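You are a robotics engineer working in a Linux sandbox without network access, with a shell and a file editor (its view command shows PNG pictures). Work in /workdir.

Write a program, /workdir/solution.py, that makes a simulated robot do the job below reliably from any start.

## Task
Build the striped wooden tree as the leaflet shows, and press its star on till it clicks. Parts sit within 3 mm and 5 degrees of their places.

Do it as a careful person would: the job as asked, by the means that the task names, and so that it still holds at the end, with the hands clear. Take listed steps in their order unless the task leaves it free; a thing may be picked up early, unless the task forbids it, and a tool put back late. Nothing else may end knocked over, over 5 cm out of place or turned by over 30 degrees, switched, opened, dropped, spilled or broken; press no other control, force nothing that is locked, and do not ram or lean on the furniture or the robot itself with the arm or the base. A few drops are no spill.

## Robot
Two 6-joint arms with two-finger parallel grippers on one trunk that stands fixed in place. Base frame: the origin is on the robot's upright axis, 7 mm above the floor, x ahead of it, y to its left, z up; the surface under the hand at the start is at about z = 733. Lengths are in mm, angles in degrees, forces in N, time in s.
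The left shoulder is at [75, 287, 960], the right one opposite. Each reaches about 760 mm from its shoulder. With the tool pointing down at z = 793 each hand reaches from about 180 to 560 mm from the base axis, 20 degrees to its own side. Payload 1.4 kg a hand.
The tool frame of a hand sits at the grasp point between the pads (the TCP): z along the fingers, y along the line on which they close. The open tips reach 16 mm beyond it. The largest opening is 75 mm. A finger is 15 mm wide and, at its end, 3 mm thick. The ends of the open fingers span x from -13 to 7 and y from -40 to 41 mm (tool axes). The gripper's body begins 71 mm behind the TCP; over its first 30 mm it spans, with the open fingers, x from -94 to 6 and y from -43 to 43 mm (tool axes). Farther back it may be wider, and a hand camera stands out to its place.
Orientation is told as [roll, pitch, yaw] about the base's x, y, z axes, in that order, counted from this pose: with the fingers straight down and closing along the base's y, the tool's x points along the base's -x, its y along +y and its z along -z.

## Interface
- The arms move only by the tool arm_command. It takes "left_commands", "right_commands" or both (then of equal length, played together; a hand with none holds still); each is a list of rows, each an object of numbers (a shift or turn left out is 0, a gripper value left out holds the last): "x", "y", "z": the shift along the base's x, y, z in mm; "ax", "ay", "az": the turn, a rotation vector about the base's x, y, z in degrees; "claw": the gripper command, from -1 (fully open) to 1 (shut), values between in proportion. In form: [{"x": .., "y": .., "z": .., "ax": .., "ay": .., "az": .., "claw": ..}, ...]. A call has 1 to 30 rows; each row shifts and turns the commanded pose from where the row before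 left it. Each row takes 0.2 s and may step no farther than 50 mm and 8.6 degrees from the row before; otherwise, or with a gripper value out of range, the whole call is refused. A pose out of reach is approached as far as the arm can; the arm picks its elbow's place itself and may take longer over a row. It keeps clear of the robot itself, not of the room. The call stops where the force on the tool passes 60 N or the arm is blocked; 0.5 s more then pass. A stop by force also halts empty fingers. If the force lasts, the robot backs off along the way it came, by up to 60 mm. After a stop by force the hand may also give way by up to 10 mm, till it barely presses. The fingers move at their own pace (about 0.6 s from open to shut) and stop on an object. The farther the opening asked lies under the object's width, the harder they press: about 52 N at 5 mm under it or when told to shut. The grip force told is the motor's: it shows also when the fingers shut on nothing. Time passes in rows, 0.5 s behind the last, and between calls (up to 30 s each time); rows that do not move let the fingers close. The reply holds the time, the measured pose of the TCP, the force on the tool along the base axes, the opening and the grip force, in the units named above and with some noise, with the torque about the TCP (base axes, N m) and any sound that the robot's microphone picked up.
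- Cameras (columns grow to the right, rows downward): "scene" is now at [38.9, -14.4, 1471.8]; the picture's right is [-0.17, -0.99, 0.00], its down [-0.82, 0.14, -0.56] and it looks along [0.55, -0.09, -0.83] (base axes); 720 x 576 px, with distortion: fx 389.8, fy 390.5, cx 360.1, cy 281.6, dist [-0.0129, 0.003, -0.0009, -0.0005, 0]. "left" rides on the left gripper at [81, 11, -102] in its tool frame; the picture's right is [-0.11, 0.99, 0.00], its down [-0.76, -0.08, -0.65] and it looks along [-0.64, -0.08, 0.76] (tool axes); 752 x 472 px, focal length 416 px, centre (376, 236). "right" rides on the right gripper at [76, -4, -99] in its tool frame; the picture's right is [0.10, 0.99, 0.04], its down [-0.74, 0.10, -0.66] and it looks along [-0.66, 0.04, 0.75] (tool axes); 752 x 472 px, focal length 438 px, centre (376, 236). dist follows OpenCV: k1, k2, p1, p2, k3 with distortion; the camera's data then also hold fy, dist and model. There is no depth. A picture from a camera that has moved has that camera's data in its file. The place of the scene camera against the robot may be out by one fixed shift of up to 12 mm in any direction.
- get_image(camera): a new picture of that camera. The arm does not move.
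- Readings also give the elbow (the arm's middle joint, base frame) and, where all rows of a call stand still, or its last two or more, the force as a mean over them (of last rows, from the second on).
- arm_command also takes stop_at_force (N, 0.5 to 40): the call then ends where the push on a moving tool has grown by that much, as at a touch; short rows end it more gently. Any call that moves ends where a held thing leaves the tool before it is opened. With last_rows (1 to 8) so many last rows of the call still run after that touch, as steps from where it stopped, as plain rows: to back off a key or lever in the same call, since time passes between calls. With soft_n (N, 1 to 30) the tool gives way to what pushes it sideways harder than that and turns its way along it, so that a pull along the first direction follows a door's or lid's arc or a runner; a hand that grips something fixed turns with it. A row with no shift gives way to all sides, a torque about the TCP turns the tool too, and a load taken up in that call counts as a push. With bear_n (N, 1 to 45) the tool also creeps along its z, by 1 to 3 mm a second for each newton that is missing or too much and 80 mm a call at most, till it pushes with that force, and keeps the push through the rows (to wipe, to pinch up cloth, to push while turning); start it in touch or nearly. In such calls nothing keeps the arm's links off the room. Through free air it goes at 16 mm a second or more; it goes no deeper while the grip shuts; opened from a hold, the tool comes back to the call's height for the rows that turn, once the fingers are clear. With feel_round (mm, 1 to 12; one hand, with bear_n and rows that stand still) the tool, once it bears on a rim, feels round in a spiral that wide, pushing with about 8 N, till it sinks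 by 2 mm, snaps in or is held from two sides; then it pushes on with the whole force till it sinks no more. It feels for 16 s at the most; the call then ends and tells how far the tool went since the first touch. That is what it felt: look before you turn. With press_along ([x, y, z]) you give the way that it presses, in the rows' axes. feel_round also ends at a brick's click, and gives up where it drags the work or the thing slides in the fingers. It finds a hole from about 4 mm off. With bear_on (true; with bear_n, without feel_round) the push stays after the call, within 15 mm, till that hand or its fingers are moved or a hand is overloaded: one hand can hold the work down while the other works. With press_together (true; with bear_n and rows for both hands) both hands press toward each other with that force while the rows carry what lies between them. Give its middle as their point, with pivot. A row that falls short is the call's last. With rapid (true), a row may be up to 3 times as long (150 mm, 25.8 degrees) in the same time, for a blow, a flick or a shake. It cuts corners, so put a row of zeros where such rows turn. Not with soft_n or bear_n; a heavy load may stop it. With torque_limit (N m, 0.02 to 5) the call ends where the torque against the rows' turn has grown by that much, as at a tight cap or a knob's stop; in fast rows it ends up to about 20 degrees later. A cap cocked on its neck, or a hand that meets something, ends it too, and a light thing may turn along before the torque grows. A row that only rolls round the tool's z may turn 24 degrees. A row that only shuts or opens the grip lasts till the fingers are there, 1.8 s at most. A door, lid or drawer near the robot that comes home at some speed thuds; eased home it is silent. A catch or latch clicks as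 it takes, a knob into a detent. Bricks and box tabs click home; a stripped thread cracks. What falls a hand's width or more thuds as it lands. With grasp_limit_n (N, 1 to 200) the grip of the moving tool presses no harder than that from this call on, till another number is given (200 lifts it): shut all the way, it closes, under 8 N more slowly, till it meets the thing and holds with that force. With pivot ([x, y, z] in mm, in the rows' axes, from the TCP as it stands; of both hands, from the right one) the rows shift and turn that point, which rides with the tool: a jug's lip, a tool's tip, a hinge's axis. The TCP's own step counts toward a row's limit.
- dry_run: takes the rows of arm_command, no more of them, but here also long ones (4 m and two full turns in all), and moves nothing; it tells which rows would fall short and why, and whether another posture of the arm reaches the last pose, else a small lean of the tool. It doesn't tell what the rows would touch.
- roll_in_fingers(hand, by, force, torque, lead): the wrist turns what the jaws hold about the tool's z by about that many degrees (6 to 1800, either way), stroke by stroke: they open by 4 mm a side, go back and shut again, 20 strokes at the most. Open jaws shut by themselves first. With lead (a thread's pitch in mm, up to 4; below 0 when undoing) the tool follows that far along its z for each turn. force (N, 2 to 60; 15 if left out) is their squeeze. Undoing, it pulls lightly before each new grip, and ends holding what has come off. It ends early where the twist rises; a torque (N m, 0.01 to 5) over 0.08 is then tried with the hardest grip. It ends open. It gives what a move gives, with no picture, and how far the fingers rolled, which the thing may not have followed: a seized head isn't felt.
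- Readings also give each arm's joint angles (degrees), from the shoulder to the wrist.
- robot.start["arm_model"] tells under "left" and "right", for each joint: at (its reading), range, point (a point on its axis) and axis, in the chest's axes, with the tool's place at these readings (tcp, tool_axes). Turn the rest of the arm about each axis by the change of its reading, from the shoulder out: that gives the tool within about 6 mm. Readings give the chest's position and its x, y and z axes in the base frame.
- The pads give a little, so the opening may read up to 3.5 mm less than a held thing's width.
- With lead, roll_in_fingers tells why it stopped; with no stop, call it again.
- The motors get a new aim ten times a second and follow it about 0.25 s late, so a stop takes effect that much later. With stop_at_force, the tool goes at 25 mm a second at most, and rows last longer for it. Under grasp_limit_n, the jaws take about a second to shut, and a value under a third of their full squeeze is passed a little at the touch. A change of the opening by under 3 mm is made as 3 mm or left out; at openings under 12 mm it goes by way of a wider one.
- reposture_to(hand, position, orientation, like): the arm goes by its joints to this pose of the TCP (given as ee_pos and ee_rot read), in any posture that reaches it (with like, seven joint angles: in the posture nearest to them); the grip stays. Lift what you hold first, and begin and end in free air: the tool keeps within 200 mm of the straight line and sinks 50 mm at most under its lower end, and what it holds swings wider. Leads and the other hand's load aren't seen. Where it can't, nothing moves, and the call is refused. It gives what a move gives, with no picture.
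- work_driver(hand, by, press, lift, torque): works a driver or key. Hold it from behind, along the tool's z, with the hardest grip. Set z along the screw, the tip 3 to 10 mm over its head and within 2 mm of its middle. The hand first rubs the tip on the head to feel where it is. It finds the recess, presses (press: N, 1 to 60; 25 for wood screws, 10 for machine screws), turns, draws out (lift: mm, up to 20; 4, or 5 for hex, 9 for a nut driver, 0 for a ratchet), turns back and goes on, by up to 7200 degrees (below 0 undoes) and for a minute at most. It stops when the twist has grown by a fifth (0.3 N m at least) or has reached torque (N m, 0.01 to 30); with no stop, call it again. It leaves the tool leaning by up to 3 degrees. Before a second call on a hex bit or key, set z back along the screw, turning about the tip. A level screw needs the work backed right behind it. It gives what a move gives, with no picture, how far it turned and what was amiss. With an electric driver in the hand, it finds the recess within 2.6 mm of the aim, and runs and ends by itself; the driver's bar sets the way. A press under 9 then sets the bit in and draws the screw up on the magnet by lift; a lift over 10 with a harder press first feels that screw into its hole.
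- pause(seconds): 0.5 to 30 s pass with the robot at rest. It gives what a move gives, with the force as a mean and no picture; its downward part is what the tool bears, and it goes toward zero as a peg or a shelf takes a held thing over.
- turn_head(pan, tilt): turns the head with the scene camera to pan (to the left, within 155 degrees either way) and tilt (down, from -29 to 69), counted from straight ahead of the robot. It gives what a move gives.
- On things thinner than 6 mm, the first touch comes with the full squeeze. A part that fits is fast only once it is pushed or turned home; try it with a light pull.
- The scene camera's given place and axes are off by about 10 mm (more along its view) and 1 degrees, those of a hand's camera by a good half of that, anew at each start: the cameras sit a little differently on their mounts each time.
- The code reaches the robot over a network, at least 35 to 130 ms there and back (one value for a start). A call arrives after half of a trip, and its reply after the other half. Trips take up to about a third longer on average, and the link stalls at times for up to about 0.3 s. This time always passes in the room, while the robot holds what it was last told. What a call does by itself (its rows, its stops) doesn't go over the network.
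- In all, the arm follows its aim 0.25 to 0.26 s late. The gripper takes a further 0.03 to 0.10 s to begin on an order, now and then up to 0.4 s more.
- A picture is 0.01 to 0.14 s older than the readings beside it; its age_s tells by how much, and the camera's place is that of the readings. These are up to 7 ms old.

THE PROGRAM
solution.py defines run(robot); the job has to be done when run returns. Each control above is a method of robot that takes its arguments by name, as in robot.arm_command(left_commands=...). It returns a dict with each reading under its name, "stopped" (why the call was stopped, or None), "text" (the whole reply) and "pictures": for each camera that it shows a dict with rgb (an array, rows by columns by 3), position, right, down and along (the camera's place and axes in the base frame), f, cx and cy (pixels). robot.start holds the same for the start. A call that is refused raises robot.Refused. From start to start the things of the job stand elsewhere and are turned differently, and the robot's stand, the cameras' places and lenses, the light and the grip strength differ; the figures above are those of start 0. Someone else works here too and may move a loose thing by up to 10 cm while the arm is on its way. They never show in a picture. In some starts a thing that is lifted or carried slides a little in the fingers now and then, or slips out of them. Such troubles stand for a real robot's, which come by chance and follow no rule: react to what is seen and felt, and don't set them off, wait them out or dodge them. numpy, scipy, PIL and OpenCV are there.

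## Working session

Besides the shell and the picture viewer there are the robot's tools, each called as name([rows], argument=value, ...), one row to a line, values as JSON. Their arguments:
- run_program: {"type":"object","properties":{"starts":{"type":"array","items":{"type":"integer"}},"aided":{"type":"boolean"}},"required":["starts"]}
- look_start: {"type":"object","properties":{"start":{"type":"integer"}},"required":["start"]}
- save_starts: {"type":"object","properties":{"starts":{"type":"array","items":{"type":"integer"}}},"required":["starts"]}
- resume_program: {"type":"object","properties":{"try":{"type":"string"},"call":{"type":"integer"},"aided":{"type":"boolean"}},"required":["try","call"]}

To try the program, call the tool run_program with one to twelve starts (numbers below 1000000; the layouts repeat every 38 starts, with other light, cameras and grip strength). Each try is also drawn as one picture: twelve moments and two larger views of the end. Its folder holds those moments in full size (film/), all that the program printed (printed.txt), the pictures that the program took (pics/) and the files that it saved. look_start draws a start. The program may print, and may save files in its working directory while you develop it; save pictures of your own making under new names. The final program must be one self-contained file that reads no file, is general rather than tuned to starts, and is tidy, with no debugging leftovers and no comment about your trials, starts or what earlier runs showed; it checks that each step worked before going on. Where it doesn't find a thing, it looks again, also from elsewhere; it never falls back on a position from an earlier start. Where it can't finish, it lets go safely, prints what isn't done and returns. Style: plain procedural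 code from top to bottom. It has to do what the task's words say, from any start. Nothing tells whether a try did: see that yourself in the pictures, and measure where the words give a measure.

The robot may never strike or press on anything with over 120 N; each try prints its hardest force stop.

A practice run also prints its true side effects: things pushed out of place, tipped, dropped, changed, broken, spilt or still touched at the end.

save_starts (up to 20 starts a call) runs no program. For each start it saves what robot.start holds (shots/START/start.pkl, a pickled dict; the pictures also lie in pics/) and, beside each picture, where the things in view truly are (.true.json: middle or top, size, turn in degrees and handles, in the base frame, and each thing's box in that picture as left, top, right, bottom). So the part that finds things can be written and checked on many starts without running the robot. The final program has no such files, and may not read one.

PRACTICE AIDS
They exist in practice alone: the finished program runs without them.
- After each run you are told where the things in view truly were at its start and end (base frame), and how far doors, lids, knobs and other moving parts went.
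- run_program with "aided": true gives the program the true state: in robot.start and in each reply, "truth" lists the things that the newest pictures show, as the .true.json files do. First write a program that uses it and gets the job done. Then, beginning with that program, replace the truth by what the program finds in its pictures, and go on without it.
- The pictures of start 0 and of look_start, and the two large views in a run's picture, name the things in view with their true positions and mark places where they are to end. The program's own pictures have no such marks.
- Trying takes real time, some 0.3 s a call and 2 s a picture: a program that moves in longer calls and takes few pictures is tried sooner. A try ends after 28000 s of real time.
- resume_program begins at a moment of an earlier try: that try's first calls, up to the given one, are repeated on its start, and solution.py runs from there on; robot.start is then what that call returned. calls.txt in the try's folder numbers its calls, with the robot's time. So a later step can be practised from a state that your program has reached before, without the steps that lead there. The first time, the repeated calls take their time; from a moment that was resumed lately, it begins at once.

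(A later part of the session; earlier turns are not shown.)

```bash
cd /workdir && wc -l src/*.py && cat dev/mk.sh && cat src/h_task.py
```

```text
  105 src/a_geom.py
   75 src/b_shapes.py
   97 src/c_arm.py
  163 src/d_filter.py
  497 src/e_vision.py
  160 src/f_plan.py
  246 src/f_qgrasp.py
  153 src/g_move.py
  512 src/h_task.py
 2008 total
cd /workdir; cat src/*.py dev/hook.py $1 > solution.py; python -c "import solution"


# ---------------------------------------------------------------- looking

DISTINCT_FIRST = ["green", "teal", "blue", "purple", "red", "pink", "star", "orange", "foot", "trunk", "cream"]


def look(world, camera):
    """Takes a picture and corrects the state by every part in it; view.seen tells which were as expected."""
    view = take_view(world, camera)
    if view is None:
        raise Setback(f"the {camera} camera doesn't see the board")
    names = [name for name in DISTINCT_FIRST if name in known_parts(world)]
    view.seen = {name: follow(world, view, name) for name in names}
    if any(view.seen.values()):
        view.seen.update({name: follow(world, view, name) for name in names if view.seen[name] is False})
    if any(view.seen[name] for name in riders(world, "foot")):
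        view.seen["foot"] = True
    return view


def look_from(world, hand, posture):
    go(world, hand, posture, WIDEST)
    send(world, hand, [slack(world.arms[hand])])
    return look(world, hand)


def look_at(world, hand, name):
    """Makes sure of a loose part's place with a hand's camera, also if it was moved a little."""
    loosen(world, name, [3, 3, 0.3, 0, 0, 3])
    if name in world.doubted:
        forget(world, name)
    view = look(world, hand)
    if view.seen.get(name, False) is False and not search(world, view, name):
        forget(world, name)
        raise Setback(f"the {name} part is not where it was")


def forget(world, name):
    """A part has to be found anew; the foot is kept clear of at its old place till then."""
    world.missing.add(name)
    if name != "foot":
        world.nodes[name].parent = world.nodes[name].pose = None


def find_missing(world, view):
    for name in DISTINCT_FIRST:
        if name in world.missing and name != world.offered:
            search(world, view, name)
    if world.peg is None and world.calibrated and "star" not in world.missing:
        world.peg = inverse(world.board) @ where(world, "star")


def sits_on_tree(world, view, name):
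    """Whether a part shows in its place on the post. It is then part of the tree, the star only once it has clicked."""
    perched = name == "star" and not world.clicked
    assume(world, name, "foot", shift(z=seat_of(world, name) + 6 * perched), [0.5, 0.5, 1 + 3 * perched, 0.7, 0.7, 2.5])
    if not follow(world, view, name):
        forget(world, name)
        return False
    world.missing.discard(name)
    if perched:
        hand_over(world, name, None)
    return True


def rest(world, hand):
    go(world, hand, REST[hand])
    if world.arms[hand].opening < WIDEST - 3:
        set_fingers(world, hand, WIDEST)


def survey(world):
    """Looks over the table with the empty hands out of the way, and finds the parts that were moved."""
    for hand in sorted(HANDS, key=lambda hand: -strides(world.arms[hand].joints, REST[hand])):
        if not riders(world, hand):
            rest(world, hand)
    view = look(world, "scene")
    moved = [name for name in riders(world, None) if view.seen[name] is False]
    if "foot" in moved or world.stand is None:
        find_board(world, view)
    for name in moved:
        search(world, view, name)
    find_missing(world, view)


def bearing(hand, point):
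    away = point[:2] - SHOULDER[hand][:2]
    return np.degrees(np.arctan2(away[Y], away[X]))


def look_over(world, hand, point, turn=0, tilt=0):
    """A picture of a spot on the table from well above it."""
    distance = 420 if "foot" in world.missing else 300
    return look_from(world, hand, viewpoint(
        world, hand, np.r_[point[:2], world.level], bearing(hand, point) + turn, tilt, distance, 35, 90))


def side_view(world, hand, target):
    """A posture in which a hand's camera sees a point at the tree from that hand's side."""
    heading = (yaw_of(where(world, "foot")) + 90) % 180 - 180 * (hand == "left")
    return viewpoint(world, hand, target, heading, 40, 280, -15, 48)


def inspect_tree(world, name):
    """Sees from either side whether a part that was last known over the post has come to sit on it."""
    for hand in HANDS:
        with contextlib.suppress(Setback):
            rest(world, OTHER[hand])
            target = where(world, "foot")[:3, 3] + [0, 0, seat_of(world, name) / 2 + 100]
            if sits_on_tree(world, look_from(world, hand, side_view(world, hand, target)), name):
                break
    world.offered = None


def scan(world, name):
    """Looks for a part all over the board and round it with the hands' cameras."""
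    spots = carried(world.board, grid((130, -110), (0, -190, -380, 190, 380), [0]))
    for spot in spots:
        hand = HANDS[int(spot[Y] < 0)]
        with contextlib.suppress(Setback):
            rest(world, OTHER[hand])
            find_missing(world, look_over(world, hand, spot, tilt=-10))
        if name not in world.missing:
            return
    world.setbacks += 4
    world.offered = name if name == next_part(world) else None
    raise Setback(f"the {name} part can't be found")


def calibrate(world):
    """Shows the parts to each hand's camera from several sides, so that the filter learns the arms' errors."""
    for hand in HANDS:
        places = np.array([where(world, name)[:2, 3] for name in known_parts(world)])
        nearest = places[length(places - SHOULDER[hand][:2] * [1, 0.6] - [330, 0]).argsort()[:4]]
        for point, turn, tilt in zip(nearest, (0, 50, -50, 0), (-10, -5, -5, 15)):
            find_missing(world, look_over(world, hand, (point + nearest.mean(0)) / 2, turn, tilt))
        rest(world, hand)
    world.calibrated = True


# ---------------------------------------------------------------- taking and putting down

def approach(world, hand, name, grasp, opening):
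    """Brings the tool, step by step and looking each time, to a pose on a loose part."""
    middle = middle_of(world, name, where(world, name))
    heading = yaw_of(where(world, name) @ grasp @ DOWN)
    go(world, hand, viewpoint(world, hand, middle, heading, 0, 240 + SHAPES[name].size[Z] / 2), WIDEST)
    send(world, hand, [slack(world.arms[hand])])
    for close in (False, True):
        planned = where(world, name)
        look_at(world, hand, name)
        tool = where(world, name) @ grasp
        if abs(way_between(planned, where(world, name))).max() > 10:
            raise Setback(f"the {name} part lies elsewhere than was thought")
        if close:
            slide(world, hand, shift(z=1) @ tool)
        else:
            go(world, hand, readings_for(world, hand, backed_off(tool)), opening)
    loosen(world, name, [2, 2, 0.3, 0, 0, 1])
    if look(world, hand).seen[name] is False:
        back_off(world, hand)
        raise Setback(f"the {name} part is not at the fingers")
    settle(world, hand, hand, where(world, name) @ grasp, [1.5, 1.5, 2, 2, 2, 2])


def pick(world, plan):
    """Takes a part and lifts it, unless it is on the post already."""
    hand, name = plan.hand, plan.name
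    world.offered, world.offers = name if on_post(world, name) else None, 0
    approach(world, hand, name, plan.grasp, plan.opening)
    set_fingers(world, hand, 0)
    if not -5 < world.arms[hand].opening - plan.width < 10:
        set_fingers(world, hand, max(plan.opening, world.arms[hand].opening + 10))
        back_off(world, hand)
        forget(world, name)
        raise Setback(f"the fingers did not close on the {name} part")
    hand_over(world, name, hand)
    centre_in_fingers(world, name)
    if not world.offered:
        slide(world, hand, shift(z=50) @ where(world, hand))
        if not check_hold(world, hand, name):
            world.offers = MOST_OFFERS


def centre_in_fingers(world, name):
    """Closing pads turn a part's faces flat against them and push it to their middle."""
    node = world.nodes[name]
    across = node.pose[:3, abs(node.pose[Y, :3]).argmax()]
    squaring = Rotation.align_vectors([[0, np.sign(across[Y]), 0]], [across])[0].as_matrix()
    squared = shift(z=8) @ pose(axes=squaring) @ shift(z=-8) @ node.pose
    centred = shift(y=-middle_of(world, name, squared)[Y]) @ squared
    assume(world, name, node.parent, centred, [2.5, 0.7, 2, 1, 3, 1.3])


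def check_hold(world, hand, name):
    """Sees that a part is still in the fingers, and tells whether it is clear how it sits there."""
    loosen(world, name, [1.5, 0.2, 1.5, 0.3, 2, 0.3], where(world, hand))
    view = look(world, hand)
    if world.arms[hand].opening < 2:
        raise Setback(f"the {name} part has slipped from the fingers")
    if not view.seen[name]:
        loosen(world, name, [7, 2, 7, 5, 10, 5], where(world, hand))
        view.seen[name] = follow(world, view, name)
    return view.seen[name] is not False


def let_go(world, hand, name, gap=20):
    """Opens the fingers and backs away; a finger that lies under the part is first drawn out lengthwise."""
    opening = clear_opening(world, name, inverse(world.nodes[name].pose), gap)
    hand_over(world, name, None)
    set_fingers(world, hand, max(opening, world.arms[hand].opening + gap))
    if abs(where(world, hand)[Z, Y]) > 0.5:
        slide(world, hand, where(world, hand) @ shift(z=-25), 5)
    back_off(world, hand)


def put_down(world, hand, name, places):
    """Sets the held part down at the best of the places."""
    costs, poses = setting_down(world, hand, name, inverse(world.nodes[name].pose)[None], *places)
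    if not np.isfinite(costs[0]):
        raise Setback(f"the {name} part can't be set down")
    go(world, hand, readings_for(world, hand, shift(z=45) @ poses[0] @ inverse(world.nodes[name].pose)))
    sure = check_hold(world, hand, name)
    slide(world, hand, poses[0] @ inverse(world.nodes[name].pose), 8)
    settle(world, hand, name, poses[0], [8, 8, 2, 3, 3, 5])
    frame = where(world, name)
    let_go(world, hand, name, 14)
    lay(world, name, shift(*frame[:2, 3], world.level) @ spin(Z, yaw_of(frame)))
    if tilt_of(poses[0]) > 1 or not sure:
        forget(world, name)


def move(world, name, most=np.inf):
    """Moves a part to a better place, if that can be done at no more than the given cost."""
    places = places_for(world, name)
    plan = len(places[0]) and moving_grasp(world, name, places)
    if not plan or plan.cost > most:
        return False
    pick(world, plan)
    put_down(world, plan.hand, name, places)
    return True


def drag(world, name):
    """Draws a part that no grasp reaches over a free stretch, with the shut fingertips on its top."""
    frame = where(world, name)
    ways = [way for way in 70 * unit(free_places(world, name)[:, :2, 3] - frame[:2, 3])
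            if free_room(world, name, shift(*np.outer(way, (0.3, 0.6, 0.9, 1.2))) @ frame)[0].min() > 10]
    if not ways or (name == "star" and upright(world, name)):
        return False
    top = np.r_[middle_of(world, name, frame)[:2], carried(frame, SHAPES[name].corners * world.scale)[:, Z].max() + 3]
    hand, way = HANDS[int(top[Y] < 0)], shift(*ways[0])
    turn, pitch, roll = grid(range(-45, 46, 15), range(-30, 66, 5), range(-105, 106, 15)).T
    tools = pose(top) @ spin(Z, bearing(hand, top) + turn) @ spin(Y, -pitch) @ spin(Z, roll) @ DOWN @ shift(z=-17)
    costs = reaching(world, hand, name, tools, 0) + reaching(world, hand, name, way @ tools, 0) + abs(pitch) / 40
    if not np.isfinite(costs.min()):
        return False
    approach(world, hand, name, inverse(frame) @ tools[costs.argmin()], 0)
    pressing = shift(z=-18) @ tools[costs.argmin()]
    slide(world, hand, pressing)
    slide(world, hand, way @ pressing, 6, start=pressing)
    back_off(world, hand)
    forget(world, name)
    return True


def make_way(world, name):
    """Gets a part to where it can be taken: by moving it, or else a neighbour that is in the way."""
    distances = {other: length(where(world, other)[:2, 3] - where(world, name)[:2, 3]) for other in riders(world, None)}
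    neighbours = [other for other in sorted(distances, key=distances.get)[1:] if distances[other] < 200]
    if not (move(world, name) or drag(world, name)
            or any(move(world, other, most) for most in (HOPELESS, np.inf) for other in neighbours)):
        raise Setback(f"the {name} part lies where it can't be taken")


# ---------------------------------------------------------------- building

def watch_post(world, hand, name):
    """Brings the other hand's camera to where it sees the held part and the top of the post."""
    world.offered = name
    ahead = (where(world, name) - where(world, hand))[:3, 3] * [0.4, 0.4, 0]
    target = where(world, "foot")[:3, 3] + ahead + [0, 0, POST_TOP * world.scale]
    go(world, OTHER[hand], side_view(world, OTHER[hand], target))


def over_post(world, name, height):
    """The pose of a held part in line with the post, at a height above the foot's underside."""
    foot = where(world, "foot")
    return foot @ shift(z=height) @ spin(Z, 180 * (foot[:3, X] @ where(world, name)[:3, X] < 0))


def sunk(world, name):
    """How far a part's underside is below the top of the post."""
    return POST_TOP * world.scale - seen_from(world, "foot", name)[0][Z, 3]


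def off_axis(world, name):
    return length(seen_from(world, "foot", name)[0][:2, 3])


def on_post(world, name):
    return name != "foot" and sunk(world, name) > 5.5 and off_axis(world, name) < 6


def watch(world, hand, name):
    """Measures the held part against the post with both hands' cameras."""
    loosen(world, "foot", [1, 1, 0.1, 0, 0, 1])
    sure = check_hold(world, hand, name)
    view = look(world, OTHER[hand])
    if not view.seen["foot"]:
        raise Setback("the foot is not where it was")
    if not (sure or view.seen[name]):
        raise Setback(f"the {name} part does not sit in the fingers as it should")


def shoulder_turn(world, hand, drop):
    """The turn of the shoulder alone that lowers a held part; at the post's height it goes straight down."""
    return np.eye(6)[1] * np.degrees(drop / (length(where(world, "foot")[:2, 3] - SHOULDER[hand][:2]) - 20))


def poised(world, hand, name):
    """The pose of a held part just over the post, set back and leaning so that the dip makes it right."""
    goal = over_post(world, name, POST_TOP * world.scale + POISE)
    outward = spin(Z, bearing(hand, goal[:3, 3]) - yaw_of(goal))
    return goal @ outward @ shift(-0.6) @ spin(Y, -shoulder_turn(world, hand, POISE + DIP)[1]) @ inverse(outward)


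def line_up(world, hand, name):
    """Brings the held part's hole just over the post."""
    top, grasp = POST_TOP * world.scale, inverse(world.nodes[name].pose)
    way = 180 * threading(world, hand, name, grasp[None]).argmin()
    go(world, hand, readings_for(world, hand, where(world, "foot") @ shift(z=top + HOVER) @ spin(Z, way) @ grasp))
    watch_post(world, hand, name)
    for _ in range(8):
        watch(world, hand, name)
        goal = poised(world, hand, name)
        miss = way_between(where(world, name), goal)
        if length(miss[:2]) < (0.7 if world.offers > 1 else 1) and abs(miss[Z]) < 5 and abs(miss[3:]).max() < 2:
            return
        if length(miss[:3]) > 8:
            slide(world, hand, goal @ inverse(world.nodes[name].pose), 8)
        settle(world, hand, name, goal, [0.6, 0.6, 3.5, 1.2, 1.2, 1.2])
    raise Setback(f"the {name} part does not come in line with the post")


def wiggle(world, hand, name, force):
    """Pushes the held part lightly down, and to all sides in turn."""
    arm = world.arms[hand]
    angles = np.radians(bearing(hand, where(world, name)[:3, 3]) + 180 + np.r_[0, range(0, 361, 45)])
    ways = np.vstack([np.c_[np.cos(angles) / 2, np.sin(angles) / 2, -np.ones(len(angles))], [0, 0, -1], [0, 0, 0]])
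    send(world, hand, slack(arm) + lead_for(hand, arm.joints, world.nodes[name].pose[:3, 3], force * ways))


def dip(world, hand, name):
    """Lowers the held part onto the top of the post, with a wiggle where it catches on the tip."""
    arm = world.arms[hand]
    stickiness, forces, caught = arm.stickiness, [3, 4, 5], False
    for _ in range(7):
        depth = sunk(world, name)
        if depth > DIP - 3 or off_axis(world, name) > 7 + max(depth, 0):
            break
        if caught and forces:
            wiggle(world, hand, name, forces.pop(0))
            caught = False
        else:
            drop = min(DIP - depth, 11)
            push_joints(world, hand, shoulder_turn(world, hand, drop))
            caught = sunk(world, name) > -2 and (sunk(world, name) < depth + drop / 2 or off_axis(world, name) > 2.5)
    arm.stickiness = np.minimum(arm.stickiness, stickiness + 0.1)
    if sunk(world, name) > 5 and off_axis(world, name) > 2.5:
        height = POST_TOP * world.scale - max(sunk(world, name), DIP)
        settle(world, hand, name, over_post(world, name, height), [2, 2, 3, 2.5, 2.5, 3])


def lead_down(world, hand, name):
    """Leads the held part down the post as far as the hand can follow, or till it binds; let go, it slides on."""
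    grasp, top = inverse(world.nodes[name].pose), POST_TOP * world.scale
    first, last = sunk(world, name), top - lowest_hold(world, hand, name, grasp) - 1
    with contextlib.suppress(Setback):
        for depth in np.linspace(first, last, max(int((last - first) / 45 + 1.9), 1))[1:]:
            slide(world, hand, over_post(world, name, top - depth) @ grasp, 10)
            if sunk(world, name) < depth - 18:
                break


def press_home(world, hand):
    """Gives the star short, straight pushes, each firmer than the last, till it has clicked."""
    arm = world.arms[hand]
    start = slack(arm)
    lead = lead_for(hand, arm.joints + arm.error, world.nodes["star"].pose[:3, 3], [0, 0, -1])
    for peak in STAR_PUSHES:
        forces = np.interp(range(24), (0, 8, 10, 12, 14, 23), (0, STAR_PUSHES[0], peak, peak, STAR_PUSHES[0], 0))
        with contextlib.suppress(Setback):
            send(world, hand, start + np.outer(forces, lead))
        if world.clicked or arm.opening < 2:
            break


def thread(world, hand, name):
    """Puts the held part onto the post and leads it down, or presses it home if it is the star."""
    world.offers += 1
    if on_post(world, name):
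        watch_post(world, hand, name)
    else:
        line_up(world, hand, name)
    try:
        dip(world, hand, name)
        watch(world, hand, name)
        if not on_post(world, name):
            raise Setback(f"the {name} part did not go onto the post")
    except Setback:
        slide(world, hand, over_post(world, name, POST_TOP * world.scale + HOVER) @ inverse(world.nodes[name].pose), 8)
        raise
    if name == "star":
        press_home(world, hand)
    else:
        lead_down(world, hand, name)
    let_go(world, hand, name)
    forget(world, name)
    loosen(world, "foot", [3, 3, 0.1, 0, 0, 3])
    if not any(sits_on_tree(world, look(world, camera), name) for camera in (OTHER[hand], hand)):
        raise Setback(f"the {name} part does not show in its place")
    if name == "star" and not world.clicked:
        raise Setback("the star did not click")


def advance(world, name):
    """Does the next step toward getting a part onto the tree, whichever that is."""
    for hand in HANDS:
        for held in riders(world, hand):
            if (held == name and world.offers < MOST_OFFERS
                    and np.isfinite(threading(world, hand, name, inverse(world.nodes[name].pose)[None]).min())):
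                return thread(world, hand, name)
            return put_down(world, hand, held, places_for(world, held))
    if "foot" in world.missing:
        return scan(world, "foot")
    if not world.calibrated:
        return calibrate(world)
    if name in world.missing and name == world.offered:
        return inspect_tree(world, name)
    if name in world.missing or (world.missing and world.stand is None and not world.setbacks):
        return scan(world, min(world.missing, key=ORDER.index))
    if world.stand is None or abs(way_between(world.stand, where(world, "foot"))[:2]).max() > 35:
        move(world, "foot", effort_after(world, "foot", where(world, "foot")) - 10)
        world.stand = where(world, "foot")
        return None
    plan = direct_grasp(world, name)
    return pick(world, plan) if plan else make_way(world, name)


def note_losses(world):
    """What has slipped from the fingers has to be found again."""
    for hand in HANDS:
        for name in riders(world, hand):
            send(world, hand, [slack(world.arms[hand])])
            if world.arms[hand].opening < 2:
                frame = where(world, name)
                lay(world, name, shift(*frame[:2, 3], world.level) @ spin(Z, yaw_of(frame)))
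                forget(world, name)


def raise_arms(world):
    for hand in HANDS:
        raised = joints_for(hand, shift(z=50) @ world.arms[hand].aim)
        glide(world, hand, [np.clip(raised, LOWEST + 4, HIGHEST - 4), REST[hand]], 50)


def add_part(world, name):
    """Works till a part is on the tree, and tells whether it is."""
    world.setbacks, world.body_margin, steps = 0, BODY_MARGIN, 0
    while steps < MOST_STEPS and world.setbacks < MOST_SETBACKS:
        steps += 1
        try:
            if world.board is None:
                raise_arms(world)
            if world.setbacks:
                note_losses(world)
            if world.setbacks or not any(riders(world, hand) for hand in HANDS):
                survey(world)
            if next_part(world) == name:
                advance(world, name)
        except (Setback, world.robot.Refused) as setback:
            print(f"Trying again: {setback}")
            world.setbacks += 1
        if next_part(world) != name:
            return True
    return False


def stand_clear(world):
    """Sets down what is still held and takes the hands away."""
    for hand in HANDS:
        for name in riders(world, hand):
            with contextlib.suppress(Setback):
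                if not on_post(world, name):
                    put_down(world, hand, name, places_for(world, name))
        with contextlib.suppress(Setback):
            for name in riders(world, hand):
                let_go(world, hand, name)
            rest(world, hand)


def run(robot):
    world = new_world(robot)
    finished = all(add_part(world, name) for name in ORDER)
    if world.board is not None:
        stand_clear(world)
    if finished:
        print("The tree is built and its star has clicked on.")
    else:
        print("Not done; not on the tree:", ", ".join(ORDER[ORDER.index(next_part(world)):]))
```

```bash
cd /workdir && cat src/e_vision.py
```

```text
# ---------------------------------------------------------------- pictures

FAR = 5000.0
PALE = 0.26
# Outlines of a finger (two ends, the way outward, the number of samples), y counted from its pad.
FINGER_EDGES = [((-47.35, 1.99, -31.46), (-18.2, 0.18, 0.8), (0, -1, 0), 20),
                ((-4, 0, 15.04), (2, 0, 15), (0, -1, 1), 5),
                ((5.52, 0.64, 14.83), (5.85, 1.79, 15.06), (0, 0, 1), 3),
                ((5.85, 3.04, 13.01), (5.88, 6.38, -6), (0, 1, 0), 10),
                ((6.07, 7.43, -12.49), (6.18, 20.8, -44.89), (0, 1, 0), 24)]
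RACK_EDGE = ((6, -10, -64), (6, -27, -64), (0, 0, 1), 10)


def project(shot, points):
    """Pixels of points that are given in the camera's frame."""
    depth = np.maximum(points[..., Z], 5.0)
    x, y = points[..., X] / depth, points[..., Y] / depth
    if "dist" in shot:
        k1, k2, p1, p2, k3 = shot["dist"][:5]
        r = np.minimum(x * x + y * y, 3)
        bulge = 1 + r * (k1 + r * (k2 + r * k3))
        x, y = (x * bulge + 2 * p1 * x * y + p2 * (r + 2 * x * x),
                y * bulge + 2 * p2 * x * y + p1 * (r + 2 * y * y))
    return np.stack([shot["f"] * x + shot["cx"], shot.get("fy", shot["f"]) * y + shot["cy"]], -1)


def pixels_of(world, view, points):
    return project(view.shot, carried(inverse(where(world, view.eye)), points))


def spot_under(world, view, pixel, height):
    """The point at that height which a pixel shows."""
    ray = np.array([0, 0, 100.0])
    for _ in range(8):
        ray[:2] += (pixel - project(view.shot, ray)) * 100 / view.shot["f"]
    eye = where(world, view.eye)
    ray = eye[:3, :3] @ ray
    return eye[:3, 3] + ray * (height - eye[Z, 3]) / min(ray[Z], -1)


def values_at(image, pixels):
    """The image's values at rows of pixels, 0 outside it."""
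    return cv2.remap(image, np.float32(pixels)[None], None, cv2.INTER_NEAREST)[0]


def paint(image, pixels, value):
    hull = cv2.convexHull(np.int32(np.clip(pixels, -9000, 9000).round()))
    cv2.fillConvexPoly(image, hull, float(value))


def robot_cover(world, view):
    """For each pixel, the depth from which on the robot hides what is there."""
    to_eye = inverse(where(world, view.eye))
    bodies = [carried(to_eye, PLATFORM)] if view.camera == "scene" else []
    circle = np.c_[np.cos(np.arange(12) * np.pi / 6), np.sin(np.arange(12) * np.pi / 6)]
    for hand in HANDS:
        frames = [to_eye @ frame for frame in true_links(world, hand, world.arms[hand].joints)]
        bodies += [carried(frames[-1], body) for body in hand_bodies(world.arms[hand].opening)]
        if hand != view.camera:
            for middle, radius in zip(*link_balls(frames, ROUGH_HAND[3:] * [1, 1, 1, 0.7])):
                across = np.linalg.svd(middle[None])[2][1:]
                bodies.append(middle + radius * circle @ across)
    cover = np.full(view.image.shape[:2], FAR, np.float32)
    for body in sorted(bodies, key=lambda body: -body[:, Z].min()):
        if body[:, Z].min() > 10:
            paint(cover, project(view.shot, body), body[:, Z].min())
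    cover[[0, -1]] = cover[:, [0, -1]] = 0
    return cv2.erode(cover, np.ones((7, 7)))


def board_area(world, view, margin):
    """The pixels that show the board, or the table within a margin round it (less on the leaflet's side)."""
    deep, wide = BOARD_HALF * world.scale
    points = grid(np.linspace(-deep - margin, deep + min(margin, 45), 12),
                  np.linspace(-wide - margin, wide + margin, 24), [world.level])
    points = carried(inverse(where(world, view.eye)) @ world.board, points)
    area = np.zeros(view.cover.shape, np.uint8)
    if (points[:, Z] > 30).any():
        paint(area, project(view.shot, points[points[:, Z] > 30]), 1)
    return area > 0


def tones(image, grey):
    """Hue, saturation and brightness on a log scale, against a grey of the same camera."""
    red, green, blue = cv2.split(np.log((cv2.GaussianBlur(image, (0, 0), 0.8) + 8) / np.float32(grey + 8)))
    warm, lime = red - (green + blue) / 2, 0.866 * (green - blue)
    return np.degrees(np.arctan2(lime, warm)), np.hypot(warm, lime), np.maximum(np.maximum(red, green), blue)


def likeness(view, colour):
    """For each pixel, from 0 to 1, how well it suits a colour."""
    if colour not in view.likeness:
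        hue, tolerance, vivid = colour
        hues, saturation, brightness = view.tones
        off = abs((hues - hue + 180) % 360 - 180)
        suits = ramp(off, tolerance + 4, tolerance - 4) * ramp(saturation, 0.35 * vivid, 0.6 * vivid)
        if vivid < PALE:
            suits = np.maximum(suits, ramp(view.image.max(-1), 235, 250))
        view.likeness[colour] = np.float32(suits * ramp(saturation, 2.2 * vivid, 1.7 * vivid))
    return view.likeness[colour]


def colour_in(view, name, area):
    """The shade that a part has in an area of the picture, with a narrower tolerance."""
    hue, _, vivid = COLOURS[name]
    area = area & (likeness(view, COLOURS[name]) > 0.3)
    if area.sum() < 10:
        return COLOURS[name]
    return (hue + np.median((view.tones[0][area] - hue + 180) % 360 - 180), 8 + 3 / vivid,
            np.sqrt(vivid * np.median(view.tones[1][area])))


def find_board(world, view):
    """Fits the grey board's rectangle in a plan of the table that is made from the picture."""
    cell = 5.0
    xs, ys = np.arange(-100, 950, cell), np.arange(-750, 750, cell)
    points = grid(xs, ys, [world.level])
    pixels = np.float32(pixels_of(world, view, points)).reshape(len(xs), len(ys), 2)
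    plan = cv2.remap(view.image, pixels, None, cv2.INTER_LINEAR)
    free = cv2.remap(view.cover, pixels, None, cv2.INTER_NEAREST) == FAR
    ahead = free & (abs(xs - 410) < 80)[:, None] & (abs(ys) < 200)
    if ahead.sum() < 200:
        return False
    _, saturation, brightness = tones(plan, np.median(plan[ahead], 0))
    gain = np.float32((ramp(saturation, 0.2, 0.1) * ramp(abs(brightness + 0.1), 0.6, 0.4) - 0.5) * free)
    gain, best = cv2.GaussianBlur(gain, (0, 0), 3), 0.1
    for yaw in np.arange(-60, 60, 1.5):
        stencil = np.zeros((161, 181), np.float32)
        paint(stencil, carried(spin(Z, yaw), ring(*2 * BOARD_HALF, 0))[:, [Y, X]] / cell + [90, 80], 1)
        _, score, _, (column, row) = cv2.minMaxLoc(cv2.matchTemplate(gain, stencil / stencil.sum(), cv2.TM_CCORR))
        if score > best:
            best, world.board = score, shift(xs[row + 80], ys[column + 90]) @ spin(Z, yaw)
    return world.board is not None


def take_view(world, camera):
    """A new picture with what is needed to find parts in it; None if the board's grey is unknown."""
    shot = world.robot.get_image(camera=camera)["pictures"][camera]
    view = SimpleNamespace(camera=camera, eye=camera + " camera", shot=shot,
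                           image=np.float32(shot["rgb"]), likeness={})
    if camera in HANDS:
        arm = world.arms[camera]
        note_joints(world, camera, joints_for(camera, given_pose(shot) @ inverse(arm.bracket)))
        if arm.finger_fits < 3 and arm.opening > WIDEST - 3:
            arm.finger_fits += fit_fingers(world, view)
    else:
        world.head = given_pose(shot)
    view.cover = robot_cover(world, view)
    if world.board is None and not find_board(world, view):
        return None
    bare = board_area(world, view, -15) & (view.cover == FAR) & (outlines(world, view, known_parts(world)) == 0)
    if bare.sum() > 3000:
        world.greys[camera] = np.median(view.image[bare][::7], 0)
    if camera not in world.greys:
        return None
    view.tones = tones(view.image, world.greys[camera])
    view.ceiling = gain_ceiling(world, view)
    return view


def outlines(world, view, names):
    image = np.zeros(view.cover.shape, np.uint8)
    for name in names:
        frame = seen_from(world, view.eye, name)[0]
        for body in SHAPES[name].bodies:
            points = carried(frame, body * world.scale)
            if points[:, Z].min() > 10:
                paint(image, project(view.shot, points), 1)
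    return image


# ---------------------------------------------------------------- fitting edges

def solids(name, frame, scale):
    """The planes that bound each convex piece of a part, in the camera's frame."""
    return [(planes * [1, 1, 1, scale]) @ inverse(frame) for planes in SHAPES[name].planes]


def hidden(points, pieces):
    result = np.zeros(len(points), bool)
    for planes in pieces:
        slope = points @ planes[:, :3].T
        cut = -(planes[:, 3] + 0.15) / np.where(abs(slope) < 1e-9, 1e-9, slope)
        result |= np.where(slope < 0, cut, 0).max(1) < np.minimum(np.where(slope >= 0, cut, 1).min(1), 1)
    return result


def edge_samples(view, name, frame, scale, others):
    """Points on the visible edges of a part, with their pixels and outward normals in the picture."""
    shape = SHAPES[name]
    ends, faces = shape.edges[:, :2] * scale, shape.edges[:, 2:]
    sight = unit(ends.mean(1) - inverse(frame)[:3, 3])
    facing = -(faces * sight[:, None]).sum(-1)
    rim = facing.min(1) < 0
    outward = faces.sum(1)
    grazed = unit(np.cross(ends[:, 1] - ends[:, 0], sight))
    grazed = np.where(rim[:, None], grazed * np.sign((grazed * outward).sum(1))[:, None], unit(outward))
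    corner = outward / np.maximum(1 + (faces[:, 0] * faces[:, 1]).sum(1), 0.4)[:, None]
    rounding = (grazed - corner) * shape.rounding[:, None]

    in_camera = carried(frame, ends)
    run = np.diff(project(view.shot, in_camera), axis=1)[:, 0]
    span = length(run)
    usable = (facing.max(1) > 0) & (rim | (facing.min(1) > 0.15)) & (in_camera[..., Z].min(1) > 20) & (span > 3)
    counts = np.where(usable, np.minimum(span / 2, 1.6 * span ** 0.65), 0).astype(int)
    edge = np.repeat(np.arange(len(ends)), counts)
    share = (np.arange(len(edge)) - (np.cumsum(counts) - counts)[edge] + 0.5) / counts[edge]
    share = (1 + share * (span[edge] - 2)) / span[edge]
    points = ends[edge, 0] + share[:, None] * (ends[edge, 1] - ends[edge, 0])
    if len(points) < 8:
        return None
    in_camera = carried(frame, points)
    pixels = project(view.shot, in_camera)
    normals = unit(run[edge])[:, ::-1] * [-1, 1]
    normals *= np.sign(((project(view.shot, carried(frame, points + outward[edge])) - pixels) * normals).sum(1)
                       + 1e-9)[:, None]
    open_to_view = ~hidden(in_camera, solids(name, frame, scale) + others)
    shown = open_to_view & (values_at(view.cover, pixels) > in_camera[:, Z])
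    if (shown & rim[edge]).sum() < 8:
        return None
    return SimpleNamespace(points=(points + rounding[edge])[shown] / scale, pixels=pixels[shown],
                           normals=normals[shown], rim=rim[edge][shown], share=shown[open_to_view].mean())


def find_edges(view, own, samples, reach):
    """For each sample, the likeliest edge along its normal, and how far that can be trusted."""
    steps = np.arange(-reach - 3, reach + 3.1, 0.5)
    lines = np.float32(samples.pixels[:, None] + steps[:, None] * samples.normals[:, None])
    along = np.float32(samples.normals[:, None, ::-1] * [-1.2, 1.2])
    profile = sum(cv2.remap(view.image, lines + k * along, None, cv2.INTER_CUBIC, borderMode=cv2.BORDER_REPLICATE)
                  for k in (-1, 0, 1)) / 3
    colour = cv2.remap(own, lines, None, cv2.INTER_LINEAR)
    inside, outside = np.maximum(colour[:, :-12], colour[:, 3:-9]), np.minimum(colour[:, 12:], colour[:, 9:-3])
    suits = np.where(samples.rim[:, None], (0.15 + inside) * (1.25 - outside), np.maximum(inside, colour[:, 12:]) + 0.1)
    contrast = length(profile[:, 7:-3] - profile[:, 3:-7])
    middle = contrast[:, 1:-1]
    peaks = (middle >= contrast[:, :-2]) & (middle > contrast[:, 2:])
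    score = np.sqrt(middle) * suits * np.exp(-0.7 * (steps[6:-6] / reach) ** 2) * peaks
    row, best = np.arange(len(score)), score.argmax(1)
    before, peak, after = (contrast[row, best + k] for k in range(3))
    offset = steps[6:-6][best] + 0.25 * (before - after) / np.minimum(before - 2 * peak + after, -1e-6)
    trust = ramp(peak, 5, 25) * (score[row, best] > 0) * ramp(suits[row, best], 0.1, 0.5)
    return samples.pixels + np.where(trust > 0, offset, 0)[:, None] * samples.normals, trust


def pixel_slopes(shot, frame, points, normals):
    """How far points move along image normals with a step of their frame and with a percent of scale."""
    pixels = project(shot, carried(frame, points))
    pull = np.stack([((project(shot, carried(frame, points + 0.01 * axis)) - pixels) * normals).sum(1)
                     for axis in np.eye(3)], 1) / 0.01
    return pixels, np.c_[pull, np.radians(np.cross(points, pull)), (pull * points).sum(1) / 100]


def fit_edges(view, own, sample, frame, scale, doubt, step, reaches):
    """Moves a pose and a scale, within their doubt, till the sampled edges lie on the picture's."""
    stiffness = np.zeros((8, 8))
    stiffness[:7, :7], stiffness[7, 7] = inverse(doubt), 1 / 0.3 ** 2
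    step = np.r_[step, 0]
    for reach in reaches:
        samples = sample(nudged(frame, step), scale * (1 + step[6] / 100))
        if samples is None:
            return None
        found, trust = find_edges(view, own, samples, reach)
        for tolerance in (reach / 2, reach / 3, reach / 4):
            fit = SimpleNamespace(frame=nudged(frame, step), scale=scale * (1 + step[6] / 100), step=step[:7])
            pixels, slopes = pixel_slopes(view.shot, fit.frame, samples.points * fit.scale, samples.normals)
            slopes = np.c_[slopes, samples.rim]
            misses = ((pixels - found) * samples.normals).sum(1) + step[7] * samples.rim
            weights = trust / (1 + (misses / tolerance) ** 2) / (0.3 * reach) ** 2
            curvature, gradient = slopes.T @ (slopes * weights[:, None]), slopes.T @ (weights * misses)
            swell = step[7]
            step = step - np.linalg.solve(curvature + stiffness, gradient + stiffness @ step)
    # The last unknown is the swelling of the outline by blur; it is left free.
    leak = curvature[:7, 7] / (curvature[7, 7] + stiffness[7, 7])
    fit.curvature = curvature[:7, :7] - np.outer(leak, curvature[7, :7])
    fit.gradient = gradient[:7] - leak * (gradient[7] + stiffness[7, 7] * swell)
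    fit.surprise = fit.step @ stiffness[:7, :7] @ fit.step
    met = ramp(trust, 0, 0.3) * ramp(abs(misses), 1.5, 0.8)
    normals = samples.normals[samples.rim]
    fit.support = eigvalsh(normals.T @ (normals * met[samples.rim, None]) + np.eye(2), normals.T @ normals + np.eye(2))[0]
    fit.met, fit.share, fit.samples = met, samples.share, samples
    return fit


def merit(fit):
    """From 0 to 1, how much of the outline and of all edges a fit has met."""
    return (fit.support + fit.met.mean()) / 2 if fit else 0


def blunted(fit, floor):
    """The fit, made no surer than a floor of doubt allows."""
    softer = inverse(np.eye(7) + fit.curvature @ floor)
    fit.curvature, fit.gradient = softer @ fit.curvature, softer @ fit.gradient
    return fit


def fit_fingers(world, view):
    """Finds how a hand's camera sits on its bracket from the outline of the open fingers."""
    half = np.array([0, world.arms[view.camera].opening / 2, 0])
    rows = [np.hstack([(np.linspace(first, last, count) + half), np.tile(np.subtract(last, first), (count, 1)),
                       np.tile(outward, (count, 1))]) * np.tile([1, side, 1], 3)
            for side, edges in ((1, FINGER_EDGES), (-1, FINGER_EDGES + [RACK_EDGE]))
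            for first, last, outward, count in edges]
    points, along, outward = np.split(np.vstack(rows), 3, axis=1)

    def sample(frame, _):
        pixels, ahead, beside = (project(view.shot, carried(frame, points + 0.01 * way)) for way in (0, along, outward))
        normals = unit(ahead - pixels)[:, ::-1] * [-1, 1]
        normals *= np.sign(((beside - pixels) * normals).sum(1))[:, None]
        shown = ((pixels > 3) & (pixels + 4 < view.image.shape[1::-1])).all(1)
        return SimpleNamespace(points=points[shown], pixels=pixels[shown], normals=normals[shown],
                               rim=shown[shown], share=shown.mean())

    frame, slope = seen_from(world, view.eye, view.camera)
    on_fingers = grid([6], (-half[Y] - 5, half[Y] + 5), range(-40, -15, 2))
    dark = np.median(values_at(view.image, project(view.shot, carried(frame, on_fingers))), 0)
    _, saturation, brightness = tones(view.image, dark)
    own = np.float32(ramp(saturation, 0.2, 0.1) * ramp(brightness, 0.5, 0.25))
    floor = np.diag([0.4, 0.3, 0.4, 0.4, 0.4, 0.4, 0.01]) ** 2
    doubt = floor + np.pad(slope @ world.cov @ slope.T, (0, 1))
    for start in grid((0, -14, 14), (0, -7, 7), (0, -7, 7)):
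        fit = fit_edges(view, own, sample, frame, 1.0, doubt, np.pad(start @ frame[:3, :3], (0, 4)), (24, 16, 8, 5, 3, 2))
        if fit.support > 0.7:
            break
    else:
        return False
    fit.scale = world.scale
    fit.curvature[6] = fit.curvature[:, 6] = fit.gradient[6] = 0
    absorb(world, view.eye, view.camera, blunted(fit, floor))
    return True


# ---------------------------------------------------------------- finding and following parts

def colour_gain(world, view, name):
    """Above 0 where a pixel speaks for a part (with what rides on it), below 0 where against."""
    group = [name] + riders(world, name)
    gain = np.max([likeness(view, world.colours[member]) for member in group], 0) - np.float32(0.5)
    if world.nodes[name].parent is None:
        gain = np.minimum(gain, view.ceiling)
        gain[outlines(world, view, [other for other in known_parts(world) if other not in group]) > 0] *= 0.2
    return gain * (view.cover == FAR)


def gain_ceiling(world, view):
    """How much a pixel may speak for a loose part: less off the board, and nothing where it looks like the table."""
    on_board = board_area(world, view, -8)
    ceiling = np.where(on_board, 0.5, 0.35 * board_area(world, view, 160))
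    table = board_area(world, view, 50) & ~board_area(world, view, 15) & (view.cover == FAR)
    if table.any():
        hue, vivid = np.median(view.tones[0][table]), np.median(view.tones[1][table])
        ceiling[~on_board & (abs(view.tones[0] - hue) < 8) & (abs(view.tones[1] - vivid) < 0.18)] = 0
    return np.float32(ceiling)


def best_overlay(world, view, name, frame, gain, reach):
    """Slides a part's outline over the colour gain; gives the best score and its shift in pixels."""
    members = [(name, frame)] + [(rider, frame @ world.nodes[rider].pose) for rider in riders(world, name)]
    pieces = [project(view.shot, carried(at, body * world.scale)) for member, at in members
              for body in SHAPES[member].bodies]
    size = np.array(gain.shape[::-1])
    low = np.clip(np.vstack(pieces).min(0), -reach, size).astype(int) - 6
    high = np.clip(np.vstack(pieces).max(0), 0, size + reach).astype(int) + 7
    fine = np.zeros(3 * (high - low)[::-1], np.float32)
    for piece in pieces:
        paint(fine, 3 * (piece - low) + 1, 1)
    inner = cv2.resize(fine, None, fx=1 / 3, fy=1 / 3, interpolation=cv2.INTER_AREA)
    border = cv2.dilate(inner, np.ones((9, 9))) - inner
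    stencil = 1.3 * inner / max(inner.sum(), 1) - 0.7 * border / max(border.sum(), 1)
    window = cv2.warpAffine(gain, np.c_[np.eye(2), reach - low], tuple(map(int, high - low + 2 * reach)))
    scores = cv2.matchTemplate(window, np.float32(stencil), cv2.TM_CCORR)
    away = np.linspace(-1, 1, 2 * reach + 1) ** 2
    _, score, _, corner = cv2.minMaxLoc(scores - 0.02 * (away + away[:, None]))
    return score, np.array(corner) - reach


def fit_part(world, view, name):
    """Fits a part near where it is expected; None if too little of it would show."""
    frame, slope = seen_from(world, view.eye, name)
    to_eye = inverse(where(world, view.eye))
    others = [piece for other in known_parts(world) if other != name
              for piece in solids(other, to_eye @ where(world, other), world.scale)]

    def sample(at, scale):
        return edge_samples(view, name, at, scale, others)

    samples = sample(frame, world.scale)
    if samples is None or (samples.share < 0.15 and not (name == "foot" and len(samples.points) > 24)):
        return None
    sight = inverse(frame)[:3, 3]
    floor = np.diag([0.15 + 0.2 * length(sight) / view.shot["f"]] * 3 + [0.25, 0.25, 0.25, 0.4]) ** 2
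    floor[:3, :3] += np.outer(sight, sight) * 0.003 ** 2
    slope = np.vstack([slope, np.eye(len(world.cov))[SCALE]])
    doubt = slope @ world.cov @ slope.T + floor
    moves = pixel_slopes(view.shot, frame, samples.points, samples.normals)[1]
    blur = np.sqrt(((moves @ doubt) * moves).sum(1).max())
    if samples.share < 0.3 and blur > 12:
        return None
    reaches = (5, 3, 2) if blur < 2.5 else (4, 3, 2, 2) if view.camera == "scene" else (12, 8, 5, 3, 2)
    own = likeness(view, world.colours[name])
    fit = fit_edges(view, own, sample, frame, world.scale, doubt, np.zeros(7), reaches)
    if blur > 2.5 and merit(fit) < 0.85:
        _, offset = best_overlay(world, view, name, frame, colour_gain(world, view, name), int(min(3 * blur, 90)))
        moves = pixel_slopes(view.shot, frame, np.tile(samples.points.mean(0), (2, 1)), np.eye(2))[1]
        step = doubt @ moves.T @ np.linalg.solve(moves @ doubt @ moves.T + 4 * np.eye(2), offset)
        fit = max(fit, fit_edges(view, own, sample, frame, world.scale, doubt, step, reaches), key=merit)
    return fit and blunted(fit, floor)


def follow(world, view, name):
    """Corrects the state by one part. True: seen as expected; False: not there; None: too little in sight to tell."""
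    fit = fit_part(world, view, name)
    if fit and merit(fit) > 0.53 + fit.surprise / 110:
        absorb(world, view.eye, name, fit)
        return True
    return False if fit and fit.share > 0.5 else None


def lying(world, name, face):
    """A part at rest on one of its faces, with its middle over the origin."""
    frame = face @ shift(z=-SHAPES[name].size[Z] * world.scale / 2)
    return shift(z=world.level - carried(frame, SHAPES[name].corners * world.scale)[:, Z].min()) @ frame


def lay(world, name, frame, propped=False):
    """Takes a part to rest on the board, or to be perhaps propped up on something."""
    uneven = [9, 10, 10] if propped else [2, 4, 4] if name in SLATS else [0.2, 0.1, 0.1]
    assume(world, name, None, frame, [12, 12, *uneven, 8])


def faces_for(world, name):
    """The ways in which a part may lie; the first search is for upright parts alone."""
    if name == "foot" or not (world.calibrated or world.setbacks):
        return [np.eye(4)]
    return [np.eye(4), spin(X, 90)] + {"star": [], "trunk": [spin(Y, 90)]}.get(name, [spin(X, 180)])


def guesses_for(world, view, name):
    """Poses (with score and shade) at which a part's outline covers a patch that may have its colour."""
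    to_eye = inverse(where(world, view.eye))
    height = world.level + {"foot": 15, "star": 30}.get(name, 10)
    zoom = view.shot["f"] / max(where(world, view.eye)[Z, 3] - height, 150)
    world.colours[name] = COLOURS[name]
    heat = cv2.GaussianBlur(np.maximum(colour_gain(world, view, name), 0), (0, 0), zoom * (24 if name == "foot" else 8))
    rows, columns = np.indices(heat.shape)
    faces, guesses = faces_for(world, name), []
    for _ in range(6):
        _, warmth, _, peak = cv2.minMaxLoc(heat)
        if warmth < 0.08:
            break
        away = np.hypot(columns - peak[0], rows - peak[1]) / zoom
        reach = SHAPES[name].size[X] / 2 + 10
        heat[away < reach] = 0
        world.colours[name] = colour_in(view, name, away < 12)
        gain = colour_gain(world, view, name)
        spot = shift(*spot_under(world, view, np.array(peak), height)[:2])
        for face in faces:
            turns = spin(Z, np.arange(0, 360 if face[Z, Y] > 0.5 else 180, 10)) @ lying(world, name, face)
            scores, offsets = zip(*(best_overlay(world, view, name, to_eye @ spot @ turned, gain, int(zoom * reach))
                                    for turned in turns))
            for i in np.flatnonzero((scores >= np.roll(scores, 1)) & (scores > np.roll(scores, -1))):
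                frame = shift(*spot_under(world, view, peak + offsets[i], height)[:2]) @ turns[i]
                guesses.append((scores[i], frame, world.colours[name]))
    guesses.sort(key=lambda guess: -guess[0])
    return [guess for guess in guesses[:3 + 2 * len(faces)] if guess[0] > max(0.25, 0.7 * guesses[0][0])]


def middle_of(world, name, frame):
    return (frame @ shift(z=SHAPES[name].size[Z] * world.scale / 2))[..., :3, 3]


def search(world, view, name):
    """Looks for a loose part anywhere on and about the board. From afar, the face it lies on stays in doubt."""
    node, afar = world.nodes[name], view.camera == "scene"
    before = node.parent, node.pose, world.cov.copy(), world.colours[name]
    was_at = np.inf if name in world.missing else middle_of(world, name, where(world, name))
    node.parent, best, choice = None, 0, None
    for (score, frame, colour), propped in itertools.product(
            guesses_for(world, view, name), {False, world.calibrated and not afar and name != "foot"}):
        world.colours[name] = colour
        lay(world, name, frame, propped)
        fit = fit_part(world, view, name)
        score += merit(fit) + 0.04 * (tilt_of(frame) < 1) - 0.06 * propped
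        if fit and fit.support > 0.6 and fit.share > 0.5 and score > best:
            best, choice = score, (frame, colour, propped, fit)
    if choice is None or (afar and length(middle_of(world, name, choice[0]) - was_at) < 5):
        node.parent, node.pose, world.cov, world.colours[name] = before
        return choice is not None
    frame, world.colours[name], propped, fit = choice
    lay(world, name, frame, propped)
    loosen(world, name, [50, 50, 0, 0, 0, 20])
    absorb(world, view.eye, name, fit)
    world.missing.discard(name)
    (world.doubted.add if afar and len(faces_for(world, name)) > 1 else world.doubted.discard)(name)
    return True
```

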